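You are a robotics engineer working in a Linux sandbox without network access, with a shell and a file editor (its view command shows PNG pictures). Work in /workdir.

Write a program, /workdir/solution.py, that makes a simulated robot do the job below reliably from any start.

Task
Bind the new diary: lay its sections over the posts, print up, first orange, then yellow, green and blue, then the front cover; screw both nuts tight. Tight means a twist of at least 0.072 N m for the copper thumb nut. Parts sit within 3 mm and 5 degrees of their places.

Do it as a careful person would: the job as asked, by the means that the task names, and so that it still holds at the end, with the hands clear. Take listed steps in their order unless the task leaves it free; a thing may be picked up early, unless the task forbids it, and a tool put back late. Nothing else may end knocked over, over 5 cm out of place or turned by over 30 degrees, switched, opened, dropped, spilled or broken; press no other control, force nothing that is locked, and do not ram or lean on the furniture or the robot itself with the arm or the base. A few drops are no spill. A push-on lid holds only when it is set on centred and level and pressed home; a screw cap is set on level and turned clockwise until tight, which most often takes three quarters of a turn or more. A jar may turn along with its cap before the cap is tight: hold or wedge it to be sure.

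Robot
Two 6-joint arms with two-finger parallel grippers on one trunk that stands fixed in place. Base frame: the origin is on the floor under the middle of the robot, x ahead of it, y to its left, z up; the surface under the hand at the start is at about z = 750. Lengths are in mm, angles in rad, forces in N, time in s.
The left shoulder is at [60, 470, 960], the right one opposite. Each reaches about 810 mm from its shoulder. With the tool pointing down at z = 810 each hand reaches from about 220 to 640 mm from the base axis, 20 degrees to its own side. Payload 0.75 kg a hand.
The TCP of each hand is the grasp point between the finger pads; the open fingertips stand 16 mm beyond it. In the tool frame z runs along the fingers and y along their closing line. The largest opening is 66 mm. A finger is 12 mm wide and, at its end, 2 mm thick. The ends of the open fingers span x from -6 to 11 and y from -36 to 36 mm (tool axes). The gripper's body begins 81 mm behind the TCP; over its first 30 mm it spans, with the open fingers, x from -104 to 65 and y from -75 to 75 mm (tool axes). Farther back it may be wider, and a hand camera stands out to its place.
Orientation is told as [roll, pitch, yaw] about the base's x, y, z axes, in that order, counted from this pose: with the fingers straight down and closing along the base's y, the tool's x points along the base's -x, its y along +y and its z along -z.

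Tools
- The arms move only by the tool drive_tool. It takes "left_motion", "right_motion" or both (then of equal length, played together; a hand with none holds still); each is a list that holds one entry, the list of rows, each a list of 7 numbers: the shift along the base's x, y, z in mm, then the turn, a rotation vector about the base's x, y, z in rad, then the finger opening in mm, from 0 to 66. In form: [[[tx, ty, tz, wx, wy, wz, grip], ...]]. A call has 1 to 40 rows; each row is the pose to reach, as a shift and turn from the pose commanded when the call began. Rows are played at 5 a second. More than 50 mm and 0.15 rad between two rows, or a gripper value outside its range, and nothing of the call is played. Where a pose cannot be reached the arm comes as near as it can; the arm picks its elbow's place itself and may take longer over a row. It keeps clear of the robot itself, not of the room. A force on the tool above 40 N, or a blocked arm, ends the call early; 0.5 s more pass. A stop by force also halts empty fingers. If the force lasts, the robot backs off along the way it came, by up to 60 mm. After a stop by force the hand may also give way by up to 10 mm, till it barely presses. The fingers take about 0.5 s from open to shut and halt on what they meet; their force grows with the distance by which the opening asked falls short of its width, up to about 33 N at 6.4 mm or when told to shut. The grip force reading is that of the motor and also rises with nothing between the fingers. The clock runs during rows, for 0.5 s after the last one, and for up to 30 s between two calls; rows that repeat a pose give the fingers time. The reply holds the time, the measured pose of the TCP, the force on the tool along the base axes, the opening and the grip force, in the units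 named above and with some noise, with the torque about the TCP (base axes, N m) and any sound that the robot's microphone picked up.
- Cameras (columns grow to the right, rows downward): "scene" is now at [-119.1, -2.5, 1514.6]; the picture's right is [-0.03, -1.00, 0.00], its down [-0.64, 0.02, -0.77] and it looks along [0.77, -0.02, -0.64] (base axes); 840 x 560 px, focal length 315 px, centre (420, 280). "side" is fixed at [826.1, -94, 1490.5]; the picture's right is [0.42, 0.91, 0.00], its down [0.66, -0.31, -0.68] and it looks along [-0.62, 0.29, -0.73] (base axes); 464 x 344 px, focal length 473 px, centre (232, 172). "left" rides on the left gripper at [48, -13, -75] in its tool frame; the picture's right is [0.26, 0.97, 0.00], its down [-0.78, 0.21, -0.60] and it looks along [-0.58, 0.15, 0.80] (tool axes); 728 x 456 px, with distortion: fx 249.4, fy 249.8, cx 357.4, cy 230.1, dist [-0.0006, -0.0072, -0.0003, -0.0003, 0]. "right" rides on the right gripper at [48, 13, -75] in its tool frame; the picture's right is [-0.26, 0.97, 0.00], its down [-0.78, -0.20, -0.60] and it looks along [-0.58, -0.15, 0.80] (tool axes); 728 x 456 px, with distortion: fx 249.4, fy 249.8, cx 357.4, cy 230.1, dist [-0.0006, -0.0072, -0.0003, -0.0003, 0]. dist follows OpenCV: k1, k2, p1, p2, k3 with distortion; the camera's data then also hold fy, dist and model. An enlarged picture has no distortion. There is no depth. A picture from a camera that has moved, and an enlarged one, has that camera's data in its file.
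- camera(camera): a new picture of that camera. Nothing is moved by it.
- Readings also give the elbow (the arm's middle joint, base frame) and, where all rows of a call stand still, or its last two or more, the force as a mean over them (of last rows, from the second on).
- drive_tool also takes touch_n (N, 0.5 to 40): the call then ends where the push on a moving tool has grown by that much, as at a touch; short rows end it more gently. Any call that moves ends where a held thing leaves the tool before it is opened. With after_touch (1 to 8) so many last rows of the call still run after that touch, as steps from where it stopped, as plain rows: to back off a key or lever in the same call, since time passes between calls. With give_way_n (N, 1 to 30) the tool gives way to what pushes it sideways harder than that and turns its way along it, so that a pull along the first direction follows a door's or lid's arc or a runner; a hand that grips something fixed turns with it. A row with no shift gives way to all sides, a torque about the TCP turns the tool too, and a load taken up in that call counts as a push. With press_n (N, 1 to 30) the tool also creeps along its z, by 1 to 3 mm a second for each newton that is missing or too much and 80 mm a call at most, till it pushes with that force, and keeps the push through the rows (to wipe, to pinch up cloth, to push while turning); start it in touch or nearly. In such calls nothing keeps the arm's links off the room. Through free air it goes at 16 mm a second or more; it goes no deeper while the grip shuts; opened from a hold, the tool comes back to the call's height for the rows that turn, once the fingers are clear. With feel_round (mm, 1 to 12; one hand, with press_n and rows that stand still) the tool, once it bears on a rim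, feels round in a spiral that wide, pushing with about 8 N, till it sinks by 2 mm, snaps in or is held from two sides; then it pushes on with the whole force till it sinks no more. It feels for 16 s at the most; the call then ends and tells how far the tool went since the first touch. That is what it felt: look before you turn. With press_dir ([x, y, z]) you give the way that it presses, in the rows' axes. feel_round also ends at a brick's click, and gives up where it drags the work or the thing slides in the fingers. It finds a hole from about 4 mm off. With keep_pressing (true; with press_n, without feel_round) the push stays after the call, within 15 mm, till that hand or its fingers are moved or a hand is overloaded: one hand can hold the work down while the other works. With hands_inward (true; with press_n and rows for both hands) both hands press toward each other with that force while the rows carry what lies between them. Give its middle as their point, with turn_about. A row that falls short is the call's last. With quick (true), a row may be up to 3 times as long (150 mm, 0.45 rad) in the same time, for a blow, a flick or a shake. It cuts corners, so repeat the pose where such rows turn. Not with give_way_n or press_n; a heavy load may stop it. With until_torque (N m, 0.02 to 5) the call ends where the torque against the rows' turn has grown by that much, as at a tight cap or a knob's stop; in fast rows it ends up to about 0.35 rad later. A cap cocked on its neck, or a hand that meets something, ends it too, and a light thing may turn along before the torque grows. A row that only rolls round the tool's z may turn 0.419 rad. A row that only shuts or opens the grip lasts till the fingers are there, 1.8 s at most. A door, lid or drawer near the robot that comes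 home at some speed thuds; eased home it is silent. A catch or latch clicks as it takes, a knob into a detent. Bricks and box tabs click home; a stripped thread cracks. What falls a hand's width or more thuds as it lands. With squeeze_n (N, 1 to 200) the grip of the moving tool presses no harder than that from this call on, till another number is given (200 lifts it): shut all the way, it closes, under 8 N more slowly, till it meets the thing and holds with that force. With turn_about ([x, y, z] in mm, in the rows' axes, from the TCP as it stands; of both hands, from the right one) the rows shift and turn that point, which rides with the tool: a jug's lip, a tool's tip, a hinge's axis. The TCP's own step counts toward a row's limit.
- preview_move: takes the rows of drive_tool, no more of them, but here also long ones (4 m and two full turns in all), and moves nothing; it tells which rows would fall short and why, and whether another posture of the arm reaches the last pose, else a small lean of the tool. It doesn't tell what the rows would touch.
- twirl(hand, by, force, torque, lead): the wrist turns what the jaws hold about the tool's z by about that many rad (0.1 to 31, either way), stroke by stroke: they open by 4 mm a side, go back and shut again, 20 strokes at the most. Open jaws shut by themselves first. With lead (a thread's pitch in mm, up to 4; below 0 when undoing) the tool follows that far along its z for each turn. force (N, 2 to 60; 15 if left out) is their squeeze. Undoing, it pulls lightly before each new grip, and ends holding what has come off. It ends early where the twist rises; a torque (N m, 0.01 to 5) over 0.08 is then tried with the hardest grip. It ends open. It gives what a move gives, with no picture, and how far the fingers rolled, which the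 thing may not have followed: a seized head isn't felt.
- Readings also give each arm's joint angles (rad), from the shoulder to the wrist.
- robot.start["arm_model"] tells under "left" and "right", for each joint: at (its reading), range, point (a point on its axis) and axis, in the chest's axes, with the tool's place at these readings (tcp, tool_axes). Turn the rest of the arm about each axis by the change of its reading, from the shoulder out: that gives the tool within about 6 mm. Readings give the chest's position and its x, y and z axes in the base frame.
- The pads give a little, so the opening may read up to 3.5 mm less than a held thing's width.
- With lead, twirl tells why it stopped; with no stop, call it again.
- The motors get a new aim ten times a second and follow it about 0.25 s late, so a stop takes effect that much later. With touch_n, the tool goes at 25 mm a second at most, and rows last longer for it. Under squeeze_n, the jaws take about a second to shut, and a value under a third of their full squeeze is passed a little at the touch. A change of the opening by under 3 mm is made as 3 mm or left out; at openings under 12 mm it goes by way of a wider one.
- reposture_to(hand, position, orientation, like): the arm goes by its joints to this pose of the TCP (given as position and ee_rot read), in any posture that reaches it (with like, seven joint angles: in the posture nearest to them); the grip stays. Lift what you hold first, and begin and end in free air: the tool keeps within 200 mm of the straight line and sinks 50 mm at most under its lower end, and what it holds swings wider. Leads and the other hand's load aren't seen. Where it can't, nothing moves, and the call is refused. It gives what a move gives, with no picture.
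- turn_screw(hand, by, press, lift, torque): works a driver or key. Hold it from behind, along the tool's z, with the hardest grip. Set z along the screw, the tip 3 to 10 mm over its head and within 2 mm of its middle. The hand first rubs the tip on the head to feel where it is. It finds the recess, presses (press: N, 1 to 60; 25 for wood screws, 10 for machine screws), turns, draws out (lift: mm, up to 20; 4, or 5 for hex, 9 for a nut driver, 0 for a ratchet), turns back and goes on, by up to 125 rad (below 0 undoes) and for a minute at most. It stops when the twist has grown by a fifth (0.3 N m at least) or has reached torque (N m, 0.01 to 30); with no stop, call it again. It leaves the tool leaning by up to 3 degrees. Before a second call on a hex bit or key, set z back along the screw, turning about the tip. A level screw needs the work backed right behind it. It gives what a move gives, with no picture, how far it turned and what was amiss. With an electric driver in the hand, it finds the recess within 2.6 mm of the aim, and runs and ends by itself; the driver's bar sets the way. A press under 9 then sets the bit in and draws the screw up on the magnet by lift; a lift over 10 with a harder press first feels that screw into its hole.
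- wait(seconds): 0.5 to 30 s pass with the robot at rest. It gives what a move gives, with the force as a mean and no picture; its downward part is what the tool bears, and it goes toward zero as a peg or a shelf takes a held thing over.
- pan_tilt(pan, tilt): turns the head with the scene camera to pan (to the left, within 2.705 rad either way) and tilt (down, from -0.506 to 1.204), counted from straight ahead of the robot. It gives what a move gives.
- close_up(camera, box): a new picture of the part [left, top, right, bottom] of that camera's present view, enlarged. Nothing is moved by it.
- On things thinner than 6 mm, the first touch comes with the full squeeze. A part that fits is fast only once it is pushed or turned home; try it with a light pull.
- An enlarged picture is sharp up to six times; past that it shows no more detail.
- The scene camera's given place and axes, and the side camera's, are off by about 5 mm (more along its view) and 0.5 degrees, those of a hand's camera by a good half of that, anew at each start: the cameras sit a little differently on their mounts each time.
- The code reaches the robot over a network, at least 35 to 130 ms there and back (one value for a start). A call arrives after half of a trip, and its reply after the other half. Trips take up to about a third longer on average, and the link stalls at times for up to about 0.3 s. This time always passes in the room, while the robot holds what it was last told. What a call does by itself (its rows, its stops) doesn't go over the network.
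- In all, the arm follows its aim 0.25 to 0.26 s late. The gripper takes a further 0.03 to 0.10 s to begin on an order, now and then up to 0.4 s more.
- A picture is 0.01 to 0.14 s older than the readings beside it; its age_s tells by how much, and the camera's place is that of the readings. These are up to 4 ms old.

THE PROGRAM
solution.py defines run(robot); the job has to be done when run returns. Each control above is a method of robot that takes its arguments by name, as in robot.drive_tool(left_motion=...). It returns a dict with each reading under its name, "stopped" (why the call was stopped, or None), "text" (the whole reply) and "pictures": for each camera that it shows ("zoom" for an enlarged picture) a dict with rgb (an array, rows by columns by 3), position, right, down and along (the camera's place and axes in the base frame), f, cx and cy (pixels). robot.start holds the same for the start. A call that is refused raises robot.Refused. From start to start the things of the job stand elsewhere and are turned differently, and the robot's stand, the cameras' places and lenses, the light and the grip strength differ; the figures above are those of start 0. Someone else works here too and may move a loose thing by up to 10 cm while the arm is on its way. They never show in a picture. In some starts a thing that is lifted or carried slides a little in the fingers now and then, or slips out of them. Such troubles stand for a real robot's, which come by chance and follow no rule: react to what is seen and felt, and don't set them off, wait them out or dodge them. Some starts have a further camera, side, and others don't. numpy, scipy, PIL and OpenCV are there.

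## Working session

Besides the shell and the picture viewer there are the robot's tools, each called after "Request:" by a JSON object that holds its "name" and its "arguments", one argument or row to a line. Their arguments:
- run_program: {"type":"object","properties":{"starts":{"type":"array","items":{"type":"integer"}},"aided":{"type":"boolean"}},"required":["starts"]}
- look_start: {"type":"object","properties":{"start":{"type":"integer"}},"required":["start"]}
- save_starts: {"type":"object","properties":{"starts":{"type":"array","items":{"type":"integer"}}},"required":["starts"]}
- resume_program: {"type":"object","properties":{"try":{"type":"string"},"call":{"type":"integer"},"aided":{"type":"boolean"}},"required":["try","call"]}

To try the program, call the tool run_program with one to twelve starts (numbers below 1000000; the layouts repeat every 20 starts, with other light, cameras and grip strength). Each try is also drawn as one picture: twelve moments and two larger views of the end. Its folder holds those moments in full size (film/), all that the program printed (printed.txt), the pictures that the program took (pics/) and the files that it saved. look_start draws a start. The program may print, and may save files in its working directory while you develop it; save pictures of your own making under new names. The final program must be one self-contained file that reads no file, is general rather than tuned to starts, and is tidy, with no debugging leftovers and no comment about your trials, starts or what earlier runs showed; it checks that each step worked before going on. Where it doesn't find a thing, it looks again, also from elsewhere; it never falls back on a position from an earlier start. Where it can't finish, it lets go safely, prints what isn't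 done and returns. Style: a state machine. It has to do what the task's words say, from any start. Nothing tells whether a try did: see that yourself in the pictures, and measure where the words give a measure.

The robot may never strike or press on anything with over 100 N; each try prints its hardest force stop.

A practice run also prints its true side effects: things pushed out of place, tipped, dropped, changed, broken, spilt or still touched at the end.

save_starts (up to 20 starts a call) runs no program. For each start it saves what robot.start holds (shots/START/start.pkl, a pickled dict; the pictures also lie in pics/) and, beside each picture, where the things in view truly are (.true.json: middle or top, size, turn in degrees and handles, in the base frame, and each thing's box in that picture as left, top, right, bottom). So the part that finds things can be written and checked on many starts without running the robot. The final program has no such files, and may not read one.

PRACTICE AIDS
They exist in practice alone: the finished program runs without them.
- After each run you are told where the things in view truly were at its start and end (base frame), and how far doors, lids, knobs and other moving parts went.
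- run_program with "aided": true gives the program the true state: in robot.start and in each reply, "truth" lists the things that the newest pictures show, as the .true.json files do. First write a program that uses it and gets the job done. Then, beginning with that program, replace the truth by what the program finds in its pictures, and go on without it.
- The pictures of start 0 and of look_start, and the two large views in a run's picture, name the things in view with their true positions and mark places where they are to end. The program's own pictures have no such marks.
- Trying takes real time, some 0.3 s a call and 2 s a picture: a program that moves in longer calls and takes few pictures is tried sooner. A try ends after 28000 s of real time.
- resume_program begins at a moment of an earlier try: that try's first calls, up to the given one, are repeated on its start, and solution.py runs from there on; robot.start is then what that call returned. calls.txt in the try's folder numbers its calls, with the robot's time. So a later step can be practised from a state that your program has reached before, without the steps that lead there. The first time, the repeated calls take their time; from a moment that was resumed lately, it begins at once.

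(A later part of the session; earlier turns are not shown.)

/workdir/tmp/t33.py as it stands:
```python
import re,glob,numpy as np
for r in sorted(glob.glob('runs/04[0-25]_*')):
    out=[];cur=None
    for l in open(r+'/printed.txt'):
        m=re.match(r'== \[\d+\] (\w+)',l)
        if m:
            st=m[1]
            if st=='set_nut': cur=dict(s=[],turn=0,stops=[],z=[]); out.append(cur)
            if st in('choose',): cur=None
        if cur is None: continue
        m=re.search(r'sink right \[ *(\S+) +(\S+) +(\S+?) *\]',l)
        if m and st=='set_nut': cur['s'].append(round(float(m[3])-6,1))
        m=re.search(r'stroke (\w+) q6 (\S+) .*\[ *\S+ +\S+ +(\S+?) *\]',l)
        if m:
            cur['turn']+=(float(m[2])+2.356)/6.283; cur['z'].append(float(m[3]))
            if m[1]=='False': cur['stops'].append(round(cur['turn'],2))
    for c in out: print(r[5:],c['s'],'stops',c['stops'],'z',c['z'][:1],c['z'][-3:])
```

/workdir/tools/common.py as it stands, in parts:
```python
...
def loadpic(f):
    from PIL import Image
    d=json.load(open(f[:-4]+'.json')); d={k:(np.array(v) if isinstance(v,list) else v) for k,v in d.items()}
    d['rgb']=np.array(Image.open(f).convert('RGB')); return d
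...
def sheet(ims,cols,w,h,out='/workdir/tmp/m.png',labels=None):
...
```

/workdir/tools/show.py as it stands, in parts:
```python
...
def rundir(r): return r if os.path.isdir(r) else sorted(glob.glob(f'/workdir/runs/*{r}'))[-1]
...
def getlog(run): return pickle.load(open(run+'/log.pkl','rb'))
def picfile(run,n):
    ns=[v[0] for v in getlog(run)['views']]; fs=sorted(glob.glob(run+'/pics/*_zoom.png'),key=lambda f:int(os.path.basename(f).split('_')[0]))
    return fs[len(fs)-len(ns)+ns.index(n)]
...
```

Request:
{"name": "run_program", "arguments": {
  "starts": [320,321,322,324,325,326,329,336],
  "aided": true
}}

```text
start 320: the program ran to its end; ended at 737 s after 336 calls; force stops 0; side effects: none; picture: runs/047_start320/film.png
truly, at the start (base frame, mm): orange diary section middle [389.0, 193.0, 810.0], turned -93.0 degrees; yellow diary section middle [394.0, 307.0, 810.0], turned -93.0 degrees; green diary section middle [387.0, 155.0, 810.0], turned -93.0 degrees; blue diary section middle [392.0, 269.0, 810.0], turned -93.0 degrees; front cover middle [390.0, 231.0, 812.0], turned 87.0 degrees; copper thumb nut middle [494.0, 171.0, 755.0], turned -21.0 degrees; copper thumb nut middle [372.0, 65.0, 755.0], turned -143.0 degrees; back cover middle [405.0, -47.0, 816.0], turned -90.0 degrees; binding cradle middle [405.0, -46.0, 776.0], turned -90.0 degrees; letter sorter middle [390.0, 231.0, 770.0], turned -93.0 degrees; red travel brush middle [377.0, 498.0, 811.0], turned -90.0 degrees; blue travel brush middle [433.0, 498.0, 811.0], turned -90.0 degrees; swatch card middle [582.0, 25.0, 750.0], turned -79.0 degrees; brush holder middle [405.0, 498.0, 753.0], turned -90.0 degrees; january card middle [574.0, -105.0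, 750.0], turned -98.0 degrees
truly, at the end (base frame, mm): orange diary section middle [406.0, -44.0, 805.0], turned -90.0 degrees; yellow diary section middle [405.0, -44.0, 810.0], turned -90.0 degrees; green diary section middle [405.0, -45.0, 815.0], turned -90.0 degrees; blue diary section middle [386.0, 370.0, 752.0], turned 88.0 degrees; front cover middle [390.0, 232.0, 812.0], turned 141.0 degrees; copper thumb nut middle [494.0, 171.0, 755.0], turned -21.0 degrees; copper thumb nut middle [372.0, 65.0, 755.0], turned -143.0 degrees; red travel brush middle [377.0, 498.0, 811.0], turned -90.0 degrees; blue travel brush middle [433.0, 498.0, 811.0], turned -90.0 degrees; brush holder middle [405.0, 498.0, 753.0], turned -90.0 degrees; mixing dish middle [385.0, 603.0, 748.0], turned -90.0 degrees; letter sorter middle [390.0, 232.0, 770.0], turned -93.0 degrees; water pot lid middle [520.0, 488.0, 745.0], turned -90.0 degrees; steel water pot middle [520.0, 563.0, 757.0], turned -90.0 degrees; pencil middle [555.0, -320.0, 754.0], turned -87.0 degrees; water pot lid middle [595.0, 488.0, 745.0], turned -90.0 degrees
truly, parts that move: ink pad lid turns from 0 (shut) to 175 (open) degrees: -0 at the start, -0 to -0 on the way, -0 at the end; paint tin lid turns from 0 (shut) to 115 (open) degrees: -0 at the start, -0 to -0 on the way, -0 at the end

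start 321: the program ran to its end; ended at 1710 s after 821 calls; force stops 0; side effects: none; picture: runs/047_start321/film.png
truly, at the start (base frame, mm): orange diary section middle [455.0, -28.0, 810.0], turned -90.0 degrees; yellow diary section middle [455.0, 86.0, 810.0], turned -90.0 degrees; green diary section middle [455.0, -66.0, 810.0], turned -90.0 degrees; blue diary section middle [455.0, 48.0, 810.0], turned -90.0 degrees; front cover middle [455.0, 10.0, 812.0], turned 90.0 degrees; copper thumb nut middle [524.0, -146.0, 755.0], turned -35.0 degrees; copper thumb nut middle [470.0, -110.0, 755.0], turned 60.0 degrees; red travel brush middle [427.0, 298.0, 811.0], turned -90.0 degrees; letter sorter middle [455.0, 10.0, 770.0], turned -90.0 degrees; blue travel brush middle [483.0, 298.0, 811.0], turned -90.0 degrees; back cover middle [455.0, -247.0, 816.0], turned -90.0 degrees; brush holder middle [455.0, 298.0, 753.0], turned -90.0 degrees; binding cradle middle [455.0, -246.0, 776.0], turned -90.0 degrees; ink pad lid middle [634.0, 50.0, 765.0], turned to -0.0 degrees (shut 0.0, open 175.0); water pot lid middle [570.0, 288.0, 745.0], turned -90.0 degrees; ink pad middle [635.0, 50.0, 756.0], turned -90.0 degrees
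truly, at the end (base frame, mm): orange diary section middle [452.0, -250.0, 805.0], turned -89.0 degrees; yellow diary section middle [453.0, -250.0, 810.0], turned -89.0 degrees; green diary section middle [452.0, -250.0, 815.0], turned -89.0 degrees; blue diary section middle [453.0, -250.0, 820.0], turned -89.0 degrees; front cover middle [452.0, -252.0, 824.0], turned -89.0 degrees; copper thumb nut middle [412.0, -209.0, 831.0], turned -155.0 degrees; copper thumb nut middle [492.0, -209.0, 831.0], turned 120.0 degrees; red travel brush middle [427.0, 298.0, 811.0], turned -90.0 degrees; mixing dish middle [435.0, 403.0, 748.0], turned -90.0 degrees; back cover middle [452.0, -252.0, 816.0], turned -90.0 degrees; blue travel brush middle [483.0, 298.0, 811.0], turned -90.0 degrees; brush holder middle [455.0, 298.0, 753.0], turned -90.0 degrees; binding cradle middle [453.0, -250.0, 776.0], turned -90.0 degrees; steel water pot middle [570.0, 363.0, 757.0], turned -90.0 degrees; pencil middle [605.0, -520.0, 754.0], turned -87.0 degrees; water pot lid middle [570.0, 288.0, 745.0], turned -90.0 degrees
truly, parts that move: ink pad lid turns from 0 (shut) to 175 (open) degrees: -0 at the start, -0 to -0 on the way, -0 at the end; paint tin lid turns from 0 (shut) to 115 (open) degrees: -0 at the start, -0 to -0 on the way, -0 at the end

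start 322: the program ran to its end; ended at 529 s after 240 calls; force stops 0; side effects: none; picture: runs/047_start322/film.png
truly, at the start (base frame, mm): orange diary section middle [391.0, 43.0, 810.0], turned -88.0 degrees; yellow diary section middle [388.0, 157.0, 810.0], turned -88.0 degrees; green diary section middle [392.0, 5.0, 810.0], turned -88.0 degrees; blue diary section middle [389.0, 119.0, 810.0], turned -88.0 degrees; front cover middle [390.0, 81.0, 812.0], turned 92.0 degrees; copper thumb nut middle [371.0, -92.0, 755.0], turned 29.0 degrees; copper thumb nut middle [328.0, -67.0, 755.0], turned -160.0 degrees; letter sorter middle [390.0, 81.0, 770.0], turned -88.0 degrees; back cover middle [405.0, -197.0, 816.0], turned -90.0 degrees; binding cradle middle [405.0, -196.0, 776.0], turned -90.0 degrees; red travel brush middle [377.0, 348.0, 811.0], turned -90.0 degrees; blue travel brush middle [433.0, 348.0, 811.0], turned -90.0 degrees; ink pad lid middle [584.0, 100.0, 765.0], turned to -0.0 degrees (shut 0.0, open 175.0); ink pad middle [585.0, 100.0, 756.0], turned -90.0 degrees; brush holder middle [405.0, 348.0, 753.0], turned -90.0 degrees; rubber stamp middle [610.0, -10.0, 781.0], turned -59.0 degrees
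truly, at the end (base frame, mm): orange diary section middle [405.0, -196.0, 805.0], turned -90.0 degrees; yellow diary section middle [405.0, -194.0, 810.0], turned -90.0 degrees; green diary section middle [385.0, 42.0, 824.0], turned 92.0 degrees; blue diary section middle [389.0, 119.0, 810.0], turned 110.0 degrees; front cover middle [390.0, 83.0, 813.0], turned 92.0 degrees; copper thumb nut middle [371.0, -92.0, 755.0], turned 29.0 degrees; copper thumb nut middle [328.0, -67.0, 755.0], turned -160.0 degrees; red travel brush middle [377.0, 348.0, 811.0], turned -90.0 degrees; blue travel brush middle [433.0, 348.0, 811.0], turned -90.0 degrees; mixing dish middle [385.0, 453.0, 748.0], turned -90.0 degrees; brush holder middle [405.0, 348.0, 753.0], turned -90.0 degrees; back cover middle [405.0, -197.0, 816.0], turned -90.0 degrees; steel water pot middle [520.0, 413.0, 757.0], turned -90.0 degrees; binding cradle middle [405.0, -196.0, 776.0], turned -90.0 degrees; water pot lid middle [520.0, 338.0, 745.0], turned -90.0 degrees; pencil middle [555.0, -470.0, 754.0], turned -87.0 degrees
truly, parts that move: ink pad lid turns from 0 (shut) to 175 (open) degrees: -0 at the start, -0 to -0 on the way, -0 at the end; paint tin lid turns from 0 (shut) to 115 (open) degrees: -0 at the start, -0 to -0 on the way, -0 at the end

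start 324: the program ran to its end; ended at 1779 s after 899 calls; force stops 0; side effects: none; picture: runs/047_start324/film.png
truly, at the start (base frame, mm): orange diary section middle [386.0, 109.0, 810.0], turned -87.0 degrees; yellow diary section middle [379.0, 223.0, 810.0], turned -87.0 degrees; green diary section middle [388.0, 71.0, 810.0], turned -87.0 degrees; blue diary section middle [381.0, 185.0, 810.0], turned -87.0 degrees; front cover middle [383.0, 147.0, 812.0], turned 93.0 degrees; copper thumb nut middle [423.0, 17.0, 755.0], turned 22.0 degrees; copper thumb nut middle [474.0, 22.0, 755.0], turned -98.0 degrees; letter sorter middle [383.0, 147.0, 770.0], turned -87.0 degrees; back cover middle [405.0, -97.0, 816.0], turned -90.0 degrees; ink pad lid middle [584.0, 200.0, 765.0], turned to -0.0 degrees (shut 0.0, open 175.0); binding cradle middle [405.0, -96.0, 776.0], turned -90.0 degrees; ink pad middle [585.0, 200.0, 756.0], turned -90.0 degrees; red travel brush middle [377.0, 448.0, 811.0], turned -90.0 degrees; blue travel brush middle [433.0, 448.0, 811.0], turned -90.0 degrees; rubber stamp middle [610.0, 90.0, 781.0], turned -59.0 degrees; brush holder middle [405.0, 448.0, 753.0], turned -90.0 degrees
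truly, at the end (base frame, mm): orange diary section middle [400.0, -103.0, 805.0], turned -93.0 degrees; yellow diary section middle [401.0, -103.0, 810.0], turned -93.0 degrees; green diary section middle [400.0, -103.0, 815.0], turned -92.0 degrees; blue diary section middle [400.0, -104.0, 820.0], turned -92.0 degrees; front cover middle [401.0, -106.0, 824.0], turned -92.0 degrees; copper thumb nut middle [442.0, -64.0, 831.0], turned -91.0 degrees; copper thumb nut middle [362.0, -61.0, 831.0], turned 63.0 degrees; red travel brush middle [377.0, 448.0, 811.0], turned -90.0 degrees; blue travel brush middle [433.0, 448.0, 811.0], turned -90.0 degrees; brush holder middle [405.0, 448.0, 753.0], turned -90.0 degrees; mixing dish middle [385.0, 553.0, 748.0], turned -90.0 degrees; water pot lid middle [520.0, 438.0, 745.0], turned -90.0 degrees; steel water pot middle [520.0, 513.0, 757.0], turned -90.0 degrees; letter sorter middle [372.0, 169.0, 770.0], turned -76.0 degrees; pencil middle [555.0, -370.0, 754.0], turned -87.0 degrees; back cover middle [400.0, -105.0, 816.0], turned -92.0 degrees
truly, parts that move: ink pad lid turns from 0 (shut) to 175 (open) degrees: -0 at the start, -0 to -0 on the way, -0 at the end; paint tin lid turns from 0 (shut) to 115 (open) degrees: -0 at the start, -0 to -0 on the way, -0 at the end

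start 325: the program ran to its end; ended at 1967 s after 1222 calls; force stops 0; side effects: none; picture: runs/047_start325/film.png
truly, at the start (base frame, mm): orange diary section middle [455.0, 172.0, 810.0], turned -90.0 degrees; yellow diary section middle [455.0, 286.0, 810.0], turned -90.0 degrees; green diary section middle [455.0, 134.0, 810.0], turned -90.0 degrees; blue diary section middle [455.0, 248.0, 810.0], turned -90.0 degrees; front cover middle [455.0, 210.0, 812.0], turned 90.0 degrees; copper thumb nut middle [348.0, 286.0, 755.0], turned 15.0 degrees; copper thumb nut middle [570.0, 218.0, 755.0], turned 26.0 degrees; back cover middle [455.0, -47.0, 816.0], turned -90.0 degrees; red travel brush middle [427.0, 498.0, 811.0], turned -90.0 degrees; blue travel brush middle [483.0, 498.0, 811.0], turned -90.0 degrees; binding cradle middle [455.0, -46.0, 776.0], turned -90.0 degrees; brush holder middle [455.0, 498.0, 753.0], turned -90.0 degrees; letter sorter middle [455.0, 210.0, 770.0], turned -90.0 degrees; water pot lid middle [570.0, 488.0, 745.0], turned -90.0 degrees; steel water pot middle [570.0, 563.0, 757.0], turned -90.0 degrees; ink pad lid middle [634.0, 250.0, 765.0], turned to -0.0 degrees (shut 0.0, open 175.0)
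truly, at the end (base frame, mm): orange diary section middle [440.0, 41.0, 793.0], turned -77.0 degrees; yellow diary section middle [383.0, 302.0, 807.0], turned 56.0 degrees; green diary section middle [481.0, 181.0, 807.0], turned 40.0 degrees; blue diary section middle [388.0, 254.0, 808.0], turned 41.0 degrees; front cover middle [402.0, -34.0, 825.0], turned 102.0 degrees; copper thumb nut middle [328.0, 285.0, 755.0], turned -7.0 degrees; copper thumb nut middle [570.0, 218.0, 755.0], turned 26.0 degrees; red travel brush middle [427.0, 498.0, 811.0], turned -90.0 degrees; blue travel brush middle [483.0, 498.0, 811.0], turned -90.0 degrees; brush holder middle [455.0, 498.0, 753.0], turned -90.0 degrees; mixing dish middle [435.0, 603.0, 748.0], turned -90.0 degrees; letter sorter middle [347.0, 167.0, 770.0], turned -49.0 degrees; water pot lid middle [570.0, 488.0, 745.0], turned -90.0 degrees; steel water pot middle [570.0, 563.0, 757.0], turned -90.0 degrees
truly, parts that move: ink pad lid turns from 0 (shut) to 175 (open) degrees: -0 at the start, -0 to -0 on the way, -0 at the end; paint tin lid turns from 0 (shut) to 115 (open) degrees: -0 at the start, -0 to -0 on the way, -0 at the end

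start 326: the program ran to its end; ended at 719 s after 295 calls; force stops 0; side effects: none; picture: runs/047_start326/film.png
truly, at the start (base frame, mm): orange diary section middle [420.0, 137.0, 810.0], turned -97.0 degrees; yellow diary section middle [434.0, 250.0, 810.0], turned -97.0 degrees; green diary section middle [416.0, 99.0, 810.0], turned -97.0 degrees; blue diary section middle [429.0, 212.0, 810.0], turned -97.0 degrees; front cover middle [425.0, 175.0, 812.0], turned 83.0 degrees; copper thumb nut middle [429.0, 3.0, 755.0], turned -152.0 degrees; copper thumb nut middle [382.0, 34.0, 755.0], turned 89.0 degrees; letter sorter middle [425.0, 175.0, 770.0], turned -97.0 degrees; red travel brush middle [427.0, 448.0, 811.0], turned -90.0 degrees; back cover middle [455.0, -97.0, 816.0], turned -90.0 degrees; blue travel brush middle [483.0, 448.0, 811.0], turned -90.0 degrees; binding cradle middle [455.0, -96.0, 776.0], turned -90.0 degrees; brush holder middle [455.0, 448.0, 753.0], turned -90.0 degrees; ink pad lid middle [634.0, 200.0, 765.0], turned to -0.0 degrees (shut 0.0, open 175.0); ink pad middle [635.0, 200.0, 756.0], turned -90.0 degrees; rubber stamp middle [660.0, 90.0, 781.0], turned -59.0 degrees
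truly, at the end (base frame, mm): orange diary section middle [454.0, -96.0, 805.0], turned -90.0 degrees; yellow diary section middle [454.0, -96.0, 810.0], turned -90.0 degrees; green diary section middle [415.0, 137.0, 824.0], turned 83.0 degrees; blue diary section middle [429.0, 213.0, 810.0], turned -100.0 degrees; front cover middle [425.0, 176.0, 813.0], turned 83.0 degrees; copper thumb nut middle [429.0, 3.0, 755.0], turned -152.0 degrees; copper thumb nut middle [382.0, 34.0, 755.0], turned 89.0 degrees; red travel brush middle [427.0, 448.0, 811.0], turned -90.0 degrees; blue travel brush middle [483.0, 448.0, 811.0], turned -90.0 degrees; brush holder middle [455.0, 448.0, 753.0], turned -90.0 degrees; mixing dish middle [435.0, 553.0, 748.0], turned -90.0 degrees; letter sorter middle [425.0, 175.0, 770.0], turned -97.0 degrees; water pot lid middle [570.0, 438.0, 745.0], turned -90.0 degrees; steel water pot middle [570.0, 513.0, 757.0], turned -90.0 degrees; pencil middle [605.0, -370.0, 754.0], turned -87.0 degrees
truly, parts that move: ink pad lid turns from 0 (shut) to 175 (open) degrees: -0 at the start, -0 to -0 on the way, -0 at the end; paint tin lid turns from 0 (shut) to 115 (open) degrees: -0 at the start, -0 to -0 on the way, -0 at the end

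start 329: the program ran to its end; ended at 698 s after 286 calls; force stops 0; side effects: none; picture: runs/047_start329/film.png
truly, at the start (base frame, mm): orange diary section middle [406.0, 71.0, 810.0], turned -93.0 degrees; yellow diary section middle [411.0, 185.0, 810.0], turned -93.0 degrees; green diary section middle [404.0, 33.0, 810.0], turned -93.0 degrees; blue diary section middle [409.0, 147.0, 810.0], turned -93.0 degrees; front cover middle [407.0, 109.0, 812.0], turned 87.0 degrees; copper thumb nut middle [287.0, -124.0, 755.0], turned -159.0 degrees; copper thumb nut middle [538.0, 35.0, 755.0], turned 110.0 degrees; back cover middle [405.0, -147.0, 816.0], turned -90.0 degrees; binding cradle middle [405.0, -146.0, 776.0], turned -90.0 degrees; letter sorter middle [407.0, 109.0, 770.0], turned -93.0 degrees; red travel brush middle [377.0, 398.0, 811.0], turned -90.0 degrees; blue travel brush middle [433.0, 398.0, 811.0], turned -90.0 degrees; swatch card middle [582.0, -75.0, 750.0], turned -79.0 degrees; january card middle [574.0, -205.0, 750.0], turned -98.0 degrees; brush holder middle [405.0, 398.0, 753.0], turned -90.0 degrees; rubber stamp middle [610.0, 40.0, 781.0], turned -59.0 degrees
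truly, at the end (base frame, mm): orange diary section middle [405.0, -145.0, 805.0], turned -89.0 degrees; yellow diary section middle [404.0, -146.0, 810.0], turned -90.0 degrees; green diary section middle [401.0, 70.0, 824.0], turned 87.0 degrees; blue diary section middle [409.0, 147.0, 810.0], turned -94.0 degrees; front cover middle [408.0, 110.0, 813.0], turned 87.0 degrees; copper thumb nut middle [287.0, -124.0, 755.0], turned -159.0 degrees; copper thumb nut middle [538.0, 35.0, 755.0], turned 110.0 degrees; red travel brush middle [377.0, 398.0, 811.0], turned -90.0 degrees; blue travel brush middle [433.0, 398.0, 811.0], turned -90.0 degrees; brush holder middle [405.0, 398.0, 753.0], turned -90.0 degrees; mixing dish middle [385.0, 503.0, 748.0], turned -90.0 degrees; steel water pot middle [520.0, 463.0, 757.0], turned -90.0 degrees; water pot lid middle [520.0, 388.0, 745.0], turned -90.0 degrees; back cover middle [405.0, -147.0, 816.0], turned -90.0 degrees; pencil middle [555.0, -420.0, 754.0], turned -87.0 degrees; binding cradle middle [405.0, -146.0, 776.0], turned -90.0 degrees
truly, parts that move: ink pad lid turns from 0 (shut) to 175 (open) degrees: -0 at the start, -0 to -0 on the way, -0 at the end; paint tin lid turns from 0 (shut) to 115 (open) degrees: -0 at the start, -0 to -0 on the way, -0 at the end

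start 336: the program ran to its end; ended at 783 s after 336 calls; force stops 0; side effects: none; picture: runs/047_start336/film.png
truly, at the start (base frame, mm): orange diary section middle [475.0, 74.0, 810.0], turned -84.0 degrees; yellow diary section middle [462.0, 188.0, 810.0], turned -84.0 degrees; green diary section middle [479.0, 37.0, 810.0], turned -84.0 degrees; blue diary section middle [466.0, 150.0, 810.0], turned -84.0 degrees; front cover middle [470.0, 112.0, 812.0], turned 96.0 degrees; copper thumb nut middle [364.0, 131.0, 755.0], turned -9.0 degrees; copper thumb nut middle [501.0, -46.0, 755.0], turned -24.0 degrees; back cover middle [455.0, -147.0, 816.0], turned -90.0 degrees; binding cradle middle [455.0, -146.0, 776.0], turned -90.0 degrees; letter sorter middle [470.0, 112.0, 770.0], turned -84.0 degrees; red travel brush middle [427.0, 398.0, 811.0], turned -90.0 degrees; blue travel brush middle [483.0, 398.0, 811.0], turned -90.0 degrees; january card middle [624.0, -205.0, 750.0], turned -98.0 degrees; brush holder middle [455.0, 398.0, 753.0], turned -90.0 degrees; swatch card middle [632.0, -75.0, 750.0], turned -79.0 degrees
truly, at the end (base frame, mm): orange diary section middle [456.0, -144.0, 805.0], turned -90.0 degrees; yellow diary section middle [455.0, -145.0, 810.0], turned -90.0 degrees; green diary section middle [455.0, -145.0, 815.0], turned -90.0 degrees; blue diary section middle [452.0, 250.0, 752.0], turned 97.0 degrees; front cover middle [471.0, 112.0, 812.0], turned 41.0 degrees; copper thumb nut middle [364.0, 131.0, 755.0], turned -9.0 degrees; copper thumb nut middle [501.0, -46.0, 755.0], turned -24.0 degrees; red travel brush middle [427.0, 398.0, 811.0], turned -90.0 degrees; blue travel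 brush middle [483.0, 398.0, 811.0], turned -90.0 degrees; brush holder middle [455.0, 398.0, 753.0], turned -90.0 degrees; mixing dish middle [435.0, 503.0, 748.0], turned -90.0 degrees; steel water pot middle [570.0, 463.0, 757.0], turned -90.0 degrees; water pot lid middle [570.0, 388.0, 745.0], turned -90.0 degrees; back cover middle [455.0, -147.0, 816.0], turned -90.0 degrees; pencil middle [605.0, -420.0, 754.0], turned -87.0 degrees; binding cradle middle [455.0, -146.0, 776.0], turned -90.0 degrees
truly, parts that move: ink pad lid turns from 0 (shut) to 175 (open) degrees: -0 at the start, -0 to -0 on the way, -0 at the end; paint tin lid turns from 0 (shut) to 115 (open) degrees: -0 at the start, -0 to -0 on the way, -0 at the end
```

```bash
cd /workdir; for r in runs/047_*; do echo "# $r"; grep "^[A-Z]\|edge_grasp" $r/printed.txt | sed 's/^ *\[[0-9]*\] //; s/  */ /g' | cut -c1-190 | awk '!s[substr($0,1,60)]++' | head -12; done
```

```text
# runs/047_start320
DROP the blue section 1
FETCH: dropped
FETCH: the blue section is not where it was expected
edge_grasp [384. 369. 753.] [0.02 0.2 0.98] ([386.0, 370.0, 752.0], 88.0, 10, [740.0, 764.0]) None
RETRIEVE: no hand can get at the blue section
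edge_grasp [384. 369. 753.] [0.02 0.21 0.98] ([386.0, 370.0, 752.0], 88.0, 10, [740.0, 764.0]) None
Not done: the blue section is not on the posts; the front cover is not on the posts; the near nut is not on its post; the far nut is not on its post.
# runs/047_start321
DROP the yellow section -1
FETCH: dropped
DROP the front cover 1
edge_grasp [450. 75. 792.] [ 0.01 -0.01 1. ] ([450.0, 76.0, 791.0], 90.0, 0, [790.0, 793.0]) ('left', array([ 67., -42., 0.]), array([-0.77, 0.64, 0. ]), np.float64(-1.0), array([ 0.7 , -0.5
RETRIEVE: the left hand is held back
FETCH: the front cover is not where it was expected
The diary is bound; the nuts bear 0.15 and 0.11 N m.
# runs/047_start322
DROP the green section 1
FETCH: dropped
FETCH: the green section is not where it was expected
edge_grasp [384. 41. 825.] [ 0.02 -0.67 0.74] ([385.0, 42.0, 824.0], 92.0, 42, [787.0, 861.0]) ('left', array([65., 0., 0.]), array([-0.77, 0.64, 0. ]), np.float64(-1.0), array([ 0.77, -0.36
RETRIEVE: the left arm does not reach
edge_grasp [383. 42. 825.] [ 0.02 -0.67 0.74] ([385.0, 42.0, 824.0], 92.0, 42, [787.0, 861.0]) ('left', array([65., 7., 0.]), array([-0.77, 0.64, 0. ]), np.float64(-1.0), array([ 0.76, -0.36
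edge_grasp [384. 41. 824.] [ 0.02 -0.67 0.74] ([385.0, 42.0, 824.0], 92.0, 42, [787.0, 861.0]) ('left', array([65., 0., 0.]), array([-0.77, 0.64, 0. ]), np.float64(-1.0), array([ 0.77, -0.36
Not done: the green section is not on the posts; the blue section is not on the posts; the front cover is not on the posts; the near nut is not on its post; the far nut is not on its post.
# runs/047_start324
DROP the orange section -1
FETCH: dropped
FETCH: the orange section is not where it was expected
edge_grasp [387. 81. 839.] [ 0.05 -0.93 -0.36] ([384.0, 82.0, 839.0], -87.0, 111, [789.0, 889.0]) ('left', array([ 65., -42., 0.]), array([-0.77, 0.64, 0. ]), np.float64(1.0), array([ 0.75, 
DROP the yellow section -1
DROP the green section 1
edge_grasp [390. 106. 806.] [ 0.05 -0.88 0.48] ([388.0, 106.0, 805.0], 93.0, 61, [758.0, 853.0]) ('left', array([ 65., -14., 0.]), array([-0.77, 0.64, 0. ]), np.float64(-1.0), array([ 0.69, 
DROP the front cover 1
FETCH: the left arm was stopped: stopped in row 9 (left hand): the held thing left the tool; the commanded pose is now the measured one
The diary is bound; the nuts bear 0.21 and 0.12 N m.
# runs/047_start325
DROP the orange section 1
FETCH: dropped
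FETCH: the left hand does not hold the orange section
edge_grasp [454. 192. 811.] [ 0.01 -0.98 0.2 ] ([453.0, 193.0, 810.0], 91.0, 78, [758.0, 862.0]) ('left', array([ 65., -42., 0.]), array([-0.98, 0.17, 0. ]), np.float64(-1.0000000000000002),
THREAD: the orange section does not go over the posts
THREAD: the right arm does not reach
Not done: the orange section is not on the posts; the yellow section is not on the posts; the green section is not on the posts; the blue section is not on the posts; the front cover is not 
# runs/047_start326
DROP the yellow section -1
FETCH: dropped
FETCH: the yellow section is not where it was expected
edge_grasp [443. 297. 769.] [-0.06 -0.5 -0.86] ([443.0, 300.0, 768.0], -97.0, 150, [740.0, 797.0]) ('left', array([ 65., -28., 0.]), array([-0.91, 0.42, 0. ]), np.float64(-1.0), array([ 0.84
DROP the green section 1
FETCH: the left arm does not reach
edge_grasp [415. 134. 824.] [-0.08 -0.67 0.74] ([415.0, 137.0, 824.0], 83.0, 42, [787.0, 861.0]) ('left', array([65., -7., 0.]), array([-0.91, 0.42, 0. ]), np.float64(-1.0), array([ 0.85, -0
RETRIEVE: the left arm does not reach
edge_grasp [415. 133. 824.] [-0.08 -0.67 0.74] ([415.0, 137.0, 824.0], 83.0, 42, [787.0, 861.0]) ('left', array([65., -7., 0.]), array([-0.91, 0.42, 0. ]), np.float64(-1.0), array([ 0.85, -0
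Not done: the green section is not on the posts; the blue section is not on the posts; the front cover is not on the posts; the near nut is not on its post; the far nut is not on its post.
# runs/047_start329
DROP the yellow section -1
FETCH: dropped
DROP the green section 1
edge_grasp [401. 73. 824.] [-0.03 -0.66 0.75] ([401.0, 70.0, 824.0], 87.0, 42, [787.0, 861.0]) ('left', array([65., 7., 0.]), array([-0.77, 0.64, 0. ]), np.float64(-1.0), array([ 0.74, -0.42
RETRIEVE: the left arm does not reach
FETCH: the green section is not where it was expected
edge_grasp [401. 73. 824.] [-0.03 -0.67 0.74] ([401.0, 70.0, 824.0], 87.0, 42, [787.0, 861.0]) ('left', array([65., 7., 0.]), array([-0.77, 0.64, 0. ]), np.float64(-1.0), array([ 0.74, -0.41
edge_grasp [401. 72. 824.] [-0.03 -0.67 0.74] ([401.0, 70.0, 824.0], 87.0, 42, [787.0, 861.0]) ('left', array([65., 0., 0.]), array([-0.77, 0.64, 0. ]), np.float64(-1.0), array([ 0.74, -0.41
Not done: the green section is not on the posts; the blue section is not on the posts; the front cover is not on the posts; the near nut is not on its post; the far nut is not on its post.
# runs/047_start336
DROP the green section 1
FETCH: dropped
FETCH: the green section is not where it was expected
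edge_grasp [471. 74. 806.] [ 0.1 -0.87 0.48] ([471.0, 71.0, 805.0], 97.0, 61, [758.0, 853.0]) ('left', array([ 65., -14., 0.]), array([-0.91, 0.42, 0. ]), np.float64(1.0), array([ 0.92, -0.1
DROP the blue section 1
FETCH: the blue section is not where it was expected
edge_grasp [451. 252. 751.] [-0.02 0.19 0.98] ([452.0, 250.0, 752.0], 97.0, 10, [740.0, 764.0]) None
RETRIEVE: no hand can get at the blue section
edge_grasp [451. 253. 751.] [-0.02 0.19 0.98] ([452.0, 250.0, 752.0], 97.0, 10, [740.0, 764.0]) None
Not done: the blue section is not on the posts; the front cover is not on the posts; the near nut is not on its post; the far nut is not on its post.
```

```bash
cd /workdir && awk '/^DROP/{p=1} p' runs/047_start325/printed.txt | grep -v "find_cradle\|find_sorter\|sight_cradle" | head -64 | cut -c1-170; grep -h "grasp " runs/04[2-7]_*/printed.txt | grep -v edge | awk '{print $3, int($4*2+.5)/2}' | sort -k1,1 -k2n | uniq -c | tr -s ' ' | tr '\n' ';'
```

```text
DROP the orange section 1
FETCH: dropped
== [59] recover t=140
   [64] cradle [455.4 -48.5 802.4] -0.0 ([455.0, -47.0, 816.0], -90.0, 0, [800.0, 832.0])
== [64] choose t=150
== [64] fetch t=150
   fit34 fetch [66] q0.10 n22 d [-1.1 -0.7 -0.1] [ 0.6 -0.  -0.3]
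   fit35 fetch [66] q0.82 n175 d [13.4 33.5  6.2] [-22.5   1.8   1.1]
   fit36 fetch [69] q0.09 n13 d [ 0.  -0.4  0.2] [ 0.1 -0.  -0. ]
   fit37 fetch [69] q0.91 n81 d [ 0.2 -9.1  3.8] [1.3 0.4 0.8]
   [70] settle left [-0.51  1.04 -0.67] calls 0 Fz 2.1
   [76] settle left [-0.17 -0.15  0.97] calls 5 Fz 1.9
FETCH: the left hand does not hold the orange section
== [78] recover t=181
   [84] cradle [455.4 -48.5 802.4] -0.0 ([455.0, -47.0, 816.0], -90.0, 0, [800.0, 832.0])
== [84] retrieve t=194
   fit41 fallen_part [87] q0.95 n136 d [-2.2  1.9  0.7] [ 0.4  0.3 -0.2]
   [87] edge_grasp [454. 192. 811.] [ 0.01 -0.98  0.2 ] ([453.0, 193.0, 810.0], 91.0, 78, [758.0, 862.0]) ('left', array([ 65., -42.,   0.]), array([-0.98,  0.17,  0.  ])
   [90] settle left [-1.79 -0.56  0.16] calls 0 Fz 2.0
   [92] settle left [-0.48 -0.58 -0.58] calls 1 Fz 0.3
== [96] hand_over t=234
   fit42 hand_over [99] q0.95 n281 d [-0.4  0.9  2.7] [-4.3  0.2  0.3]
   fit43 hand_over [102] q0.71 n191 d [-1.9  0.  -0. ] [-0.  -0.2 -0.3]
   [103] settle right [ 0.34 -0.45  0.55] calls 0 Fz 3.2
   [106] settle right [ 0.22  0.36 -0.46] calls 2 Fz -3.4
   [107] grasp right 6.7 25.0
== [109] thread t=270
   fit49 sight_part [114, 115] q0.94 n364 d [2.4 0.4 0.4] [-0.5 -0.2 -0.1]
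   [115] holes [ 0.6 -0.4 11.3  0.6 -0.5 11. ] [-6.4  0.2 -0. ] gap 6.7 cradle [455.5 -48.5 802.4] ([455.0, -45.0, 849.0], -90.0, 7, [841.0, 858.0])
   [117] settle right [ 0.55 -0.48  0.53] calls 1 Fz 3.9
   fit53 sight_part [118, 119] q0.94 n368 d [-0.1 -0.1 -0.1] [0.4 0.  0. ]
   [119] holes [ 0.3 -0.5  4.7  0.3 -0.5  4.7] [-5.3 -0.  -0. ] gap 6.7 cradle [455.6 -48.6 802.4] ([455.0, -45.0, 842.0], -90.0, 5, [834.0, 850.0])
   [133] sink right [ 0.42 -0.83  5.62] calls 13 Fz 3.9
   fit57 sight_part [134, 135] q0.94 n370 d [-0.1  0.5  1.8] [ 2.8 -0.3  0.2]
   [135] holes [ 0.2 -0.2  4.6  0.2 -0.2  4.2] [-2.8  0.3  0. ] gap 7.0 cradle [455.5 -48.5 802.4] ([455.0, -45.0, 840.0], -90.0, 3, [835.0, 845.0])
   fit62 sight_part [138, 139] q0.94 n365 d [ 0.1 -0.2 -1.9] [-3.1  0.2  0. ]
   [139] holes [ 0.3 -1.1  5.1  0.3 -1.2  4.5] [-6.8  0.5 -0. ] gap 6.7 cradle [455.6 -48.6 802.4] ([455.0, -46.0, 843.0], -90.0, 7, [834.0, 852.0])
   [141] settle right [ 0.04  0.88 -0.73] calls 1 Fz 5.2
   fit66 sight_part [142, 143] q0.94 n368 d [-0.   0.1  0.4] [ 1.   0.2 -0. ]
   [143] holes [-0.1  0.9  4.5 -0.1  1.2  4.3] [-5.   0.1  0.2] gap 6.7 cradle [455.6 -48.6 802.4] ([455.0, -44.0, 842.0], -90.0, 5, [834.0, 849.0])
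   [169] sink right [ 0.9   0.11 -0.27] calls 25 Fz 4.7
   fit71 sight_part [170, 171] q0.93 n367 d [0.1 0.4 4.2] [ 6.6 -0.5  0.2]
   [171] holes [1.  1.  3.6 1.  1.1 3.4] [1.4 0.2 0.1] gap 8.1 cradle [455.5 -48.6 802.4] ([455.0, -44.0, 837.0], -90.0, 2, [833.0, 841.0])
   fit76 sight_part [174, 175] q0.95 n373 d [-1.  -0.1 -3.4] [-6.2  0.4  0.9]
   [175] holes [1.2 0.3 4.7 1.2 1.6 4.2] [-5.7  0.3  0.9] gap 7.0 cradle [455.4 -48.6 802.4] ([457.0, -44.0, 842.0], -89.0, 6, [834.0, 850.0])
   [176] settle right [0.87 0.11 0.58] calls 0 Fz -5.6
   fit81 sight_part [177, 178] q0.94 n369 d [ 0.2 -0.   0.1] [-0.   0.3 -0.1]
   [178] holes [1.  0.  4.7 1.  0.1 4.5] [-6.4  0.1  0.1] gap 7.0 cradle [455.4 -48.6 802.4] ([456.0, -45.0, 843.0], -90.0, 7, [834.0, 851.0])
   [191] sink right [-0.03  0.06  7.41] calls 12 Fz 2.7
   fit85 sight_part [192, 193] q0.95 n371 d [-0.4  0.3  0.7] [2.2 0.  0.3]
   [193] holes [0.4 0.4 4.6 0.4 0.7 4.7] [-3.6 -0.1  0.2] gap 7.0 cradle [455.4 -48.6 802.4] ([455.0, -44.0, 841.0], -90.0, 4, [834.0, 847.0])
   fit90 sight_part [196, 197] q0.94 n368 d [ 0.2 -0.5 -1.6] [-3.4 -0.2  0. ]
   [197] holes [-0.7 -1.3  4.9 -0.8 -0.6  5.2] [-8.1 -0.3  0.5] gap 6.7 cradle [455.4 -48.6 802.4] ([454.0, -45.0, 845.0], -90.0, 8, [834.0, 855.0])
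   [199] settle right [-0.5  -0.58 -1.31] calls 1 Fz 5.5
   fit94 sight_part [200, 201] q0.93 n361 d [0.7 0.4 0.2] [ 1.   0.2 -0.2]
   [201] holes [ 0.2  0.   3.8  0.2 -0.2  3.5] [-5.3  0.3 -0.2] gap 7.0 cradle [455.5 -48.6 802.4] ([455.0, -45.0, 842.0], -90.0, 5, [834.0, 849.0])
   [217] sink right [0.37 0.64 0.33] calls 15 Fz 9.9
   fit99 sight_part [218, 219] q0.94 n370 d [-0.2  0.3  3.7] [ 6.4 -0.3 -0.1]
   [219] holes [-0.7  1.3  3.6 -0.7  1.4  3.4] [1.  0.2 0.1] gap 8.1 cradle [455.5 -48.6 802.4] ([454.0, -44.0, 837.0], -90.0, 1, [833.0, 841.0])
   fit104 sight_part [222, 223] q0.95 n371 d [-0.7 -0.3 -3. ] [-5.9  0.1  0.5]
   [223] holes [-1.3  0.2  4.7 -1.3  1.1  4.3] [-5.7  0.3  0.7] gap 7.0 cradle [455.4 -48.6 802.4] ([454.0, -44.0, 842.0], -89.0, 6, [834.0, 850.0])
   [224] settle right [-0.87  0.36  0.37] calls 0 Fz -3.8
   fit108 sight_part [225, 226] q0.94 n371 d [0.3 0.  0.1] [ 0.3 -0.1 -0.1]
   [226] holes [-0.5  0.4  4.6 -0.5  0.7  4.8] [-6.  -0.2  0.2] gap 7.0 cradle [455.4 -48.6 802.4] ([454.0, -44.0, 843.0], -90.0, 6, [834.0, 851.0])
 21 left 2; 123 left 4; 2 left 4.5; 1 left 8; 3 left 18.5; 12 left 19; 16 right 2; 80 right 4; 1 right 6.5; 171 right 18.5; 149 right 19; 1 right 20; 1 right 27.5; 6 right 28;
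```

```bash
cd /workdir && python3 - <<'E'
import sys; sys.path.insert(0,'/workdir/tools')
from show import *
run=rundir('047_start325'); ns=[v[0] for v in getlog(run)['views'] if 56<v[0]<135][:16]
sheet([loadpic(picfile(run,n))['rgb'] for n in ns],4,350,230,labels=[str(n) for n in ns])
E
```

```text
(no output)
```

View /workdir/tmp/m.png

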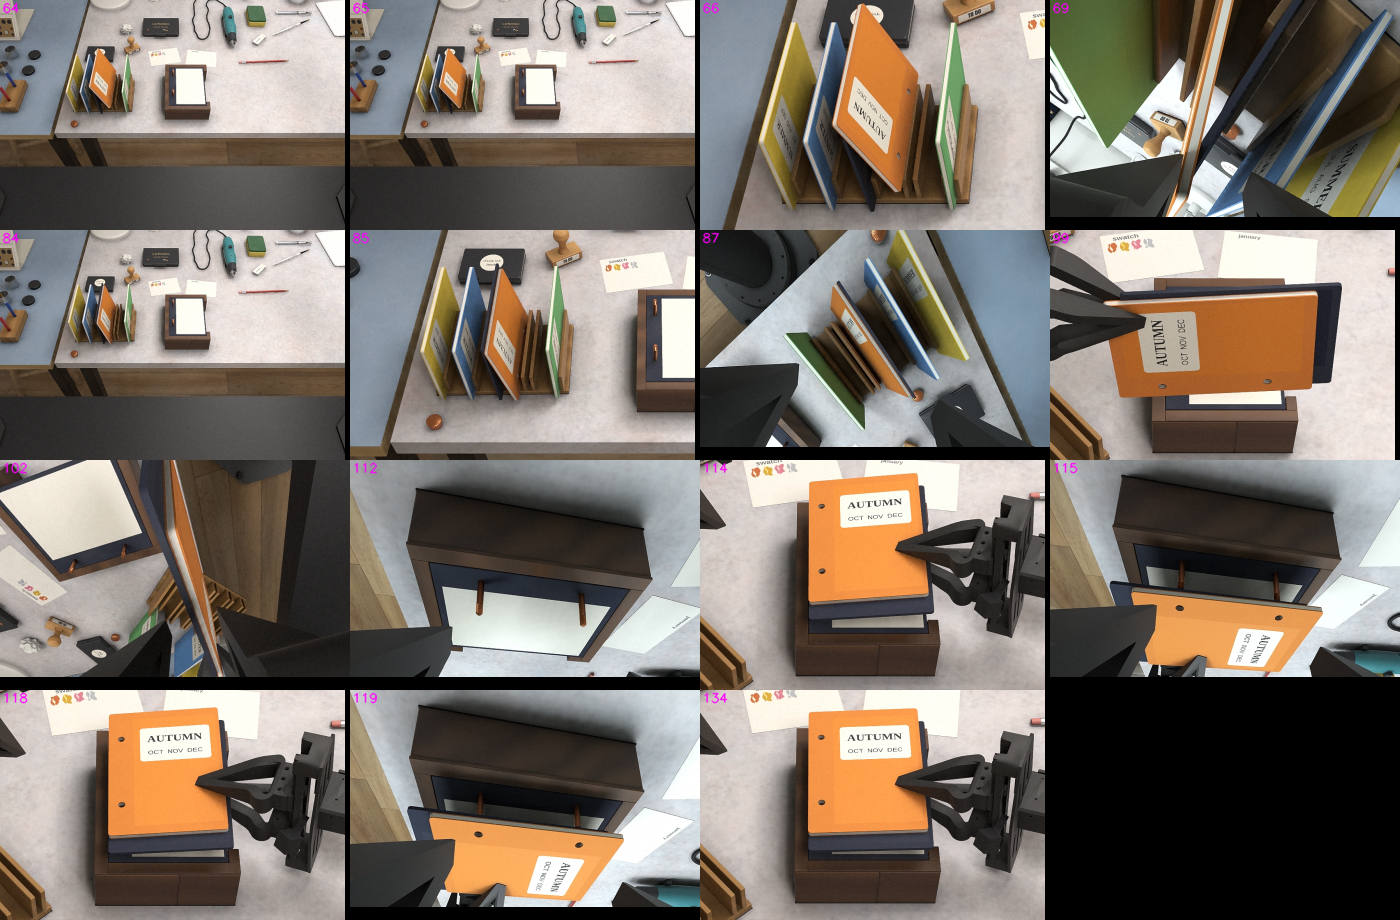

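```bash
cd /workdir && grep "^==\|^[A-Z]" runs/047_start325/printed.txt | tail -22 | cut -c1-70 | tr '\n' '|'; echo; grep " holes " runs/047_start325/printed.txt | awk 'NR%8==0' | cut -c1-110; python3 - <<'E'
import sys; sys.path.insert(0,'/workdir/tools')
from show import *
run=rundir('047_start325'); last=None
for v in getlog(run)['views']:
    c=v[4].get('letter',{}).get('centre')
    if c and (last is None or np.linalg.norm(np.subtract(c,last))>5): print(v[0],c); last=c
for r in ('321','324'):
  run=rundir('047_start'+r); last=None
  for v in getlog(run)['views']:
    c=v[4].get('letter',{}).get('centre')
    if c and (last is None or np.linalg.norm(np.subtract(c,last))>3): print(r,v[0],c); last=c
E
for s in 321 324; do awk '/^DROP the front/{p=1} /^== .* thread/{if(p) exit} p' runs/047_start$s/printed.txt | grep -v "find_cradle\|find_sorter\|sight_cradle\| cradle \|choose" | sed 's/  */ /g; s/array//g; s/np.float64//' | cut -c1-200; done; sed -i "s/04\[0-25\]_/047_/" tmp/t33.py; python3 tmp/t33.py
```

```text
== [898] thread t=1449|THREAD: the orange section does not go over the posts|== [1090] recover t=1727|== [1097] thread t=1748|THREAD: the right arm does not reach|== [1200] recover t=1903|== [1207] thread t=1927|THREAD: the right arm does not reach|== [1207] recover t=1927|== [1209] thread t=1930|THREAD: the right arm does not reach|== [1209] recover t=1930|== [1211] thread t=1933|THREAD: the right arm does not reach|== [1211] recover t=1933|== [1213] thread t=1935|THREAD: the right arm does not reach|== [1213] recover t=1935|== [1215] thread t=1938|THREAD: the right arm does not reach|== [1215] finish t=1938|Not done: the orange section is not on the posts; the yellow section i|
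   [178] holes [1.  0.  4.7 1.  0.1 4.5] [-6.4  0.1  0.1] gap 7.0 cradle [455.4 -48.6 802.4] ([456.0, -45.0, 8
   [255] holes [-2.6  0.9  4.7 -2.6  2.1  4.2] [-7.   0.3  0.9] gap 7.0 cradle [455.3 -48.5 802.4] ([453.0, -4
   [357] holes [1.  0.8 4.4 1.  0.3 4. ] [ 0.2  0.2 -0.3] gap 8.1 cradle [455.8 -48.5 802.4] ([456.0, -45.0, 8
   [433] holes [-0.9  0.2  4.6 -0.9  0.7  4.6] [-5.5 -0.   0.4] gap 7.0 cradle [455.6 -48.6 802.4] ([454.0, -4
   [535] holes [ 0.4 -0.2  5.1  0.4  0.4  4.5] [-6.   0.4  0.5] gap 6.7 cradle [455.6 -48.7 802.4] ([456.0, -4
   [634] holes [-1.3  0.8  4.5 -1.3  1.3  4.2] [0.4 0.2 0.4] gap 8.1 cradle [455.5 -48.6 802.4] ([454.0, -44.0
   [711] holes [0.2 0.1 4.7 0.2 0.1 4.3] [-5.3  0.3  0. ] gap 6.7 cradle [455.4 -48.6 802.4] ([455.0, -45.0, 8
   [795] holes [ 0.8 -0.6  9.2  0.8 -0.3  9. ] [-6.8  0.1  0.2] gap 6.7 cradle [455.5 -48.8 802.4] ([456.0, -4
   [889] holes [ 0.8  0.1  3.7  0.8 -0.5  3.4] [ 0.8  0.2 -0.4] gap 8.1 cradle [455.5 -48.8 802.4] ([455.0, -4
   [968] holes [-0.1  0.5  4.8 -0.1  0.4  4.6] [-5.6  0.1 -0.1] gap 6.7 cradle [455.6 -48.7 802.4] ([455.0, -4
   [1065] holes [-0.   2.   4.8 -0.   2.8  4.3] [-6.   0.3  0.6] gap 7.0 cradle [455.6 -48.6 802.4] ([455.0, -
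   [1167] holes [0.7 1.2 3.7 0.7 1.2 3.4] [ 0.3  0.2 -0. ] gap 8.5 cradle [455.9 -48.8 802.4] ([455.0, -44.0, 
9 [455.0, 210.0, 770.0]
84 [455.0, 204.0, 770.0]
99 [347.0, 167.0, 770.0]
321 9 [455.0, 10.0, 770.0]
324 9 [383.0, 147.0, 770.0]
324 247 [372.0, 167.0, 770.0]
DROP the front cover 1
FETCH: dropped
== [325] recover t=689
== [330] retrieve t=700
 fit153 fallen_part [333] q0.94 n154 d [-0.9 0.7 -4. ] [-2.9 1.7 -1.8]
 [333] edge_grasp [450. 75. 792.] [ 0.01 -0.01 1. ] ([450.0, 76.0, 791.0], 90.0, 0, [790.0, 793.0]) ('left', ([ 67., -42., 0.]), ([-0.77, 0.64, 0. ]), (-1.0), ([ 0.7 , -0.58, -0.42]), 'slant 24')
 [337] settle left [-0.23 2.12 -0.94] calls 0 Fz 4.2
 [354] settle left [-0.74 -1.31 3.7 ] calls 16 Fz -3.8
RETRIEVE: the left hand is held back
== [354] recover t=754
== [362] fetch t=777
 fit163 fetch [364] q0.50 n46 d [-0.5 -0.2 -0. ] [ 0.5 -0. -0.5]
 fit164 fetch [364] q0.50 n46 d [-0.6 -0.1 -0. ] [ 0.6 -0. -0.4]
 fit165 fetch [367] q0.26 n31 d [-0. -3.5 -0.1] [ 0. -0. 0.3]
 fit166 fetch [367] q0.23 n36 d [-0.1 -0.4 -0.2] [ 0.3 -0. -0.2]
FETCH: the front cover is not where it was expected
== [367] recover t=790
== [372] fetch t=801
 fit175 fetch [374] q0.49 n45 d [-0.3 -0.2 -0. ] [ 0.4 -0. -0.5]
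 fit176 fetch [374] q0.48 n44 d [-0.3 -0.2 -0. ] [ 0.5 -0. -0.5]
 fit177 fetch [377] q0.26 n31 d [-0. -4. -0.1] [ 0.4 -0. 0.3]
 fit178 fetch [377] q0.23 n36 d [-0. 0.3 -0. ] [-0.4 0. 0. ]
FETCH: the front cover is not where it was expected
== [377] recover t=813
== [382] retrieve t=824
 fit182 fallen_part [385] q0.93 n151 d [-0.1 0. -5.2] [-1.6 1.6 -1.6]
 [385] edge_grasp [450. 75. 792.] [ 0.01 -0.01 1. ] ([450.0, 76.0, 791.0], 90.0, 0, [790.0, 793.0]) ('left', ([ 67., -42., 0.]), ([-0.77, 0.64, 0. ]), (1.0), ([ 0.7 , -0.59, -0.41]), 'slant 24')
 [388] settle left [-1.64 1.78 0.52] calls 0 Fz 4.1
 [391] settle left [-0.29 -0.11 -0.64] calls 2 Fz 4.6
== [395] hand_over t=861
 fit183 hand_over [398] q0.95 n288 d [-1. -3.4 0.7] [-0.4 0.5 0.2]
 fit184 hand_over [401] q0.72 n159 d [ 0.6 -0. -0. ] [-0. -0.5 0. ]
 [402] settle right [ 0.11 -0.98 -0.61] calls 0 Fz 2.5
 [407] settle right [ 0.38 0.3 -0.79] calls 4 Fz 0.4
 [408] grasp right 2.0 21.0
DROP the front cover 1
 [392] drive_tool: ['stopped in row 9 (left hand): the held thing left the tool; the commanded pose is now the measured one'] stopped in row 9 (left hand): the held thing left the tool; the commanded 
FETCH: the left arm was stopped: stopped in row 9 (left hand): the held thing left the tool; the commanded pose is now the measured one
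== [392] recover t=796
== [398] fetch t=806
 fit176 fetch [400] q0.55 n132 d [0.4 0.4 0.1] [-0.1 0. 0.6]
 fit177 fetch [400] q0.54 n130 d [6.4 1.9 0.4] [-0.1 -0.1 0.3]
 fit178 fetch [403] q0.40 n61 d [-0. 0.2 0. ] [-0.2 -0.1 0.4]
 fit179 fetch [403] q0.43 n81 d [-0.9 2.8 -0.3] [-0.4 -0.2 -1.7]
 [404] settle left [ 0.42 -0.57 -0.09] calls 0 Fz 3.5
 [405] settle left [-0.67 -0.1 0.21] calls 0 Fz 3.5
 [406] grasp left 1.9 32.7
== [408] hand_over t=827
 fit180 hand_over [410] q0.66 n196 d [0. 1.9 0.6] [-0.2 0.1 -0.1]
 fit181 hand_over [413] q0.51 n116 d [0.7 0. 0. ] [-0. -0.1 0. ]
 fit182 hand_over [413] q0.51 n116 d [0.6 0.3 0.4] [-0. -0.2 0. ]
 [414] settle right [ 0.87 -0.55 -0.65] calls 0 Fz 2.5
 [420] settle right [-0.08 -0.84 -0.08] calls 5 Fz -3.6
 [421] grasp right 1.9 33.0
047_start321 [-0.8, -2.4] stops [6.06] z [844.5] [845.6, 845.0, 846.0]
047_start321 [-0.3, -1.6] stops [6.0] z [845.7] [845.1, 846.5, 846.2]
047_start324 [-0.0, -2.0] stops [5.99] z [845.1] [845.4, 845.2, 846.5]
047_start324 [-0.0, -1.9] stops [6.28] z [845.2] [844.4, 846.0, 845.3]
```

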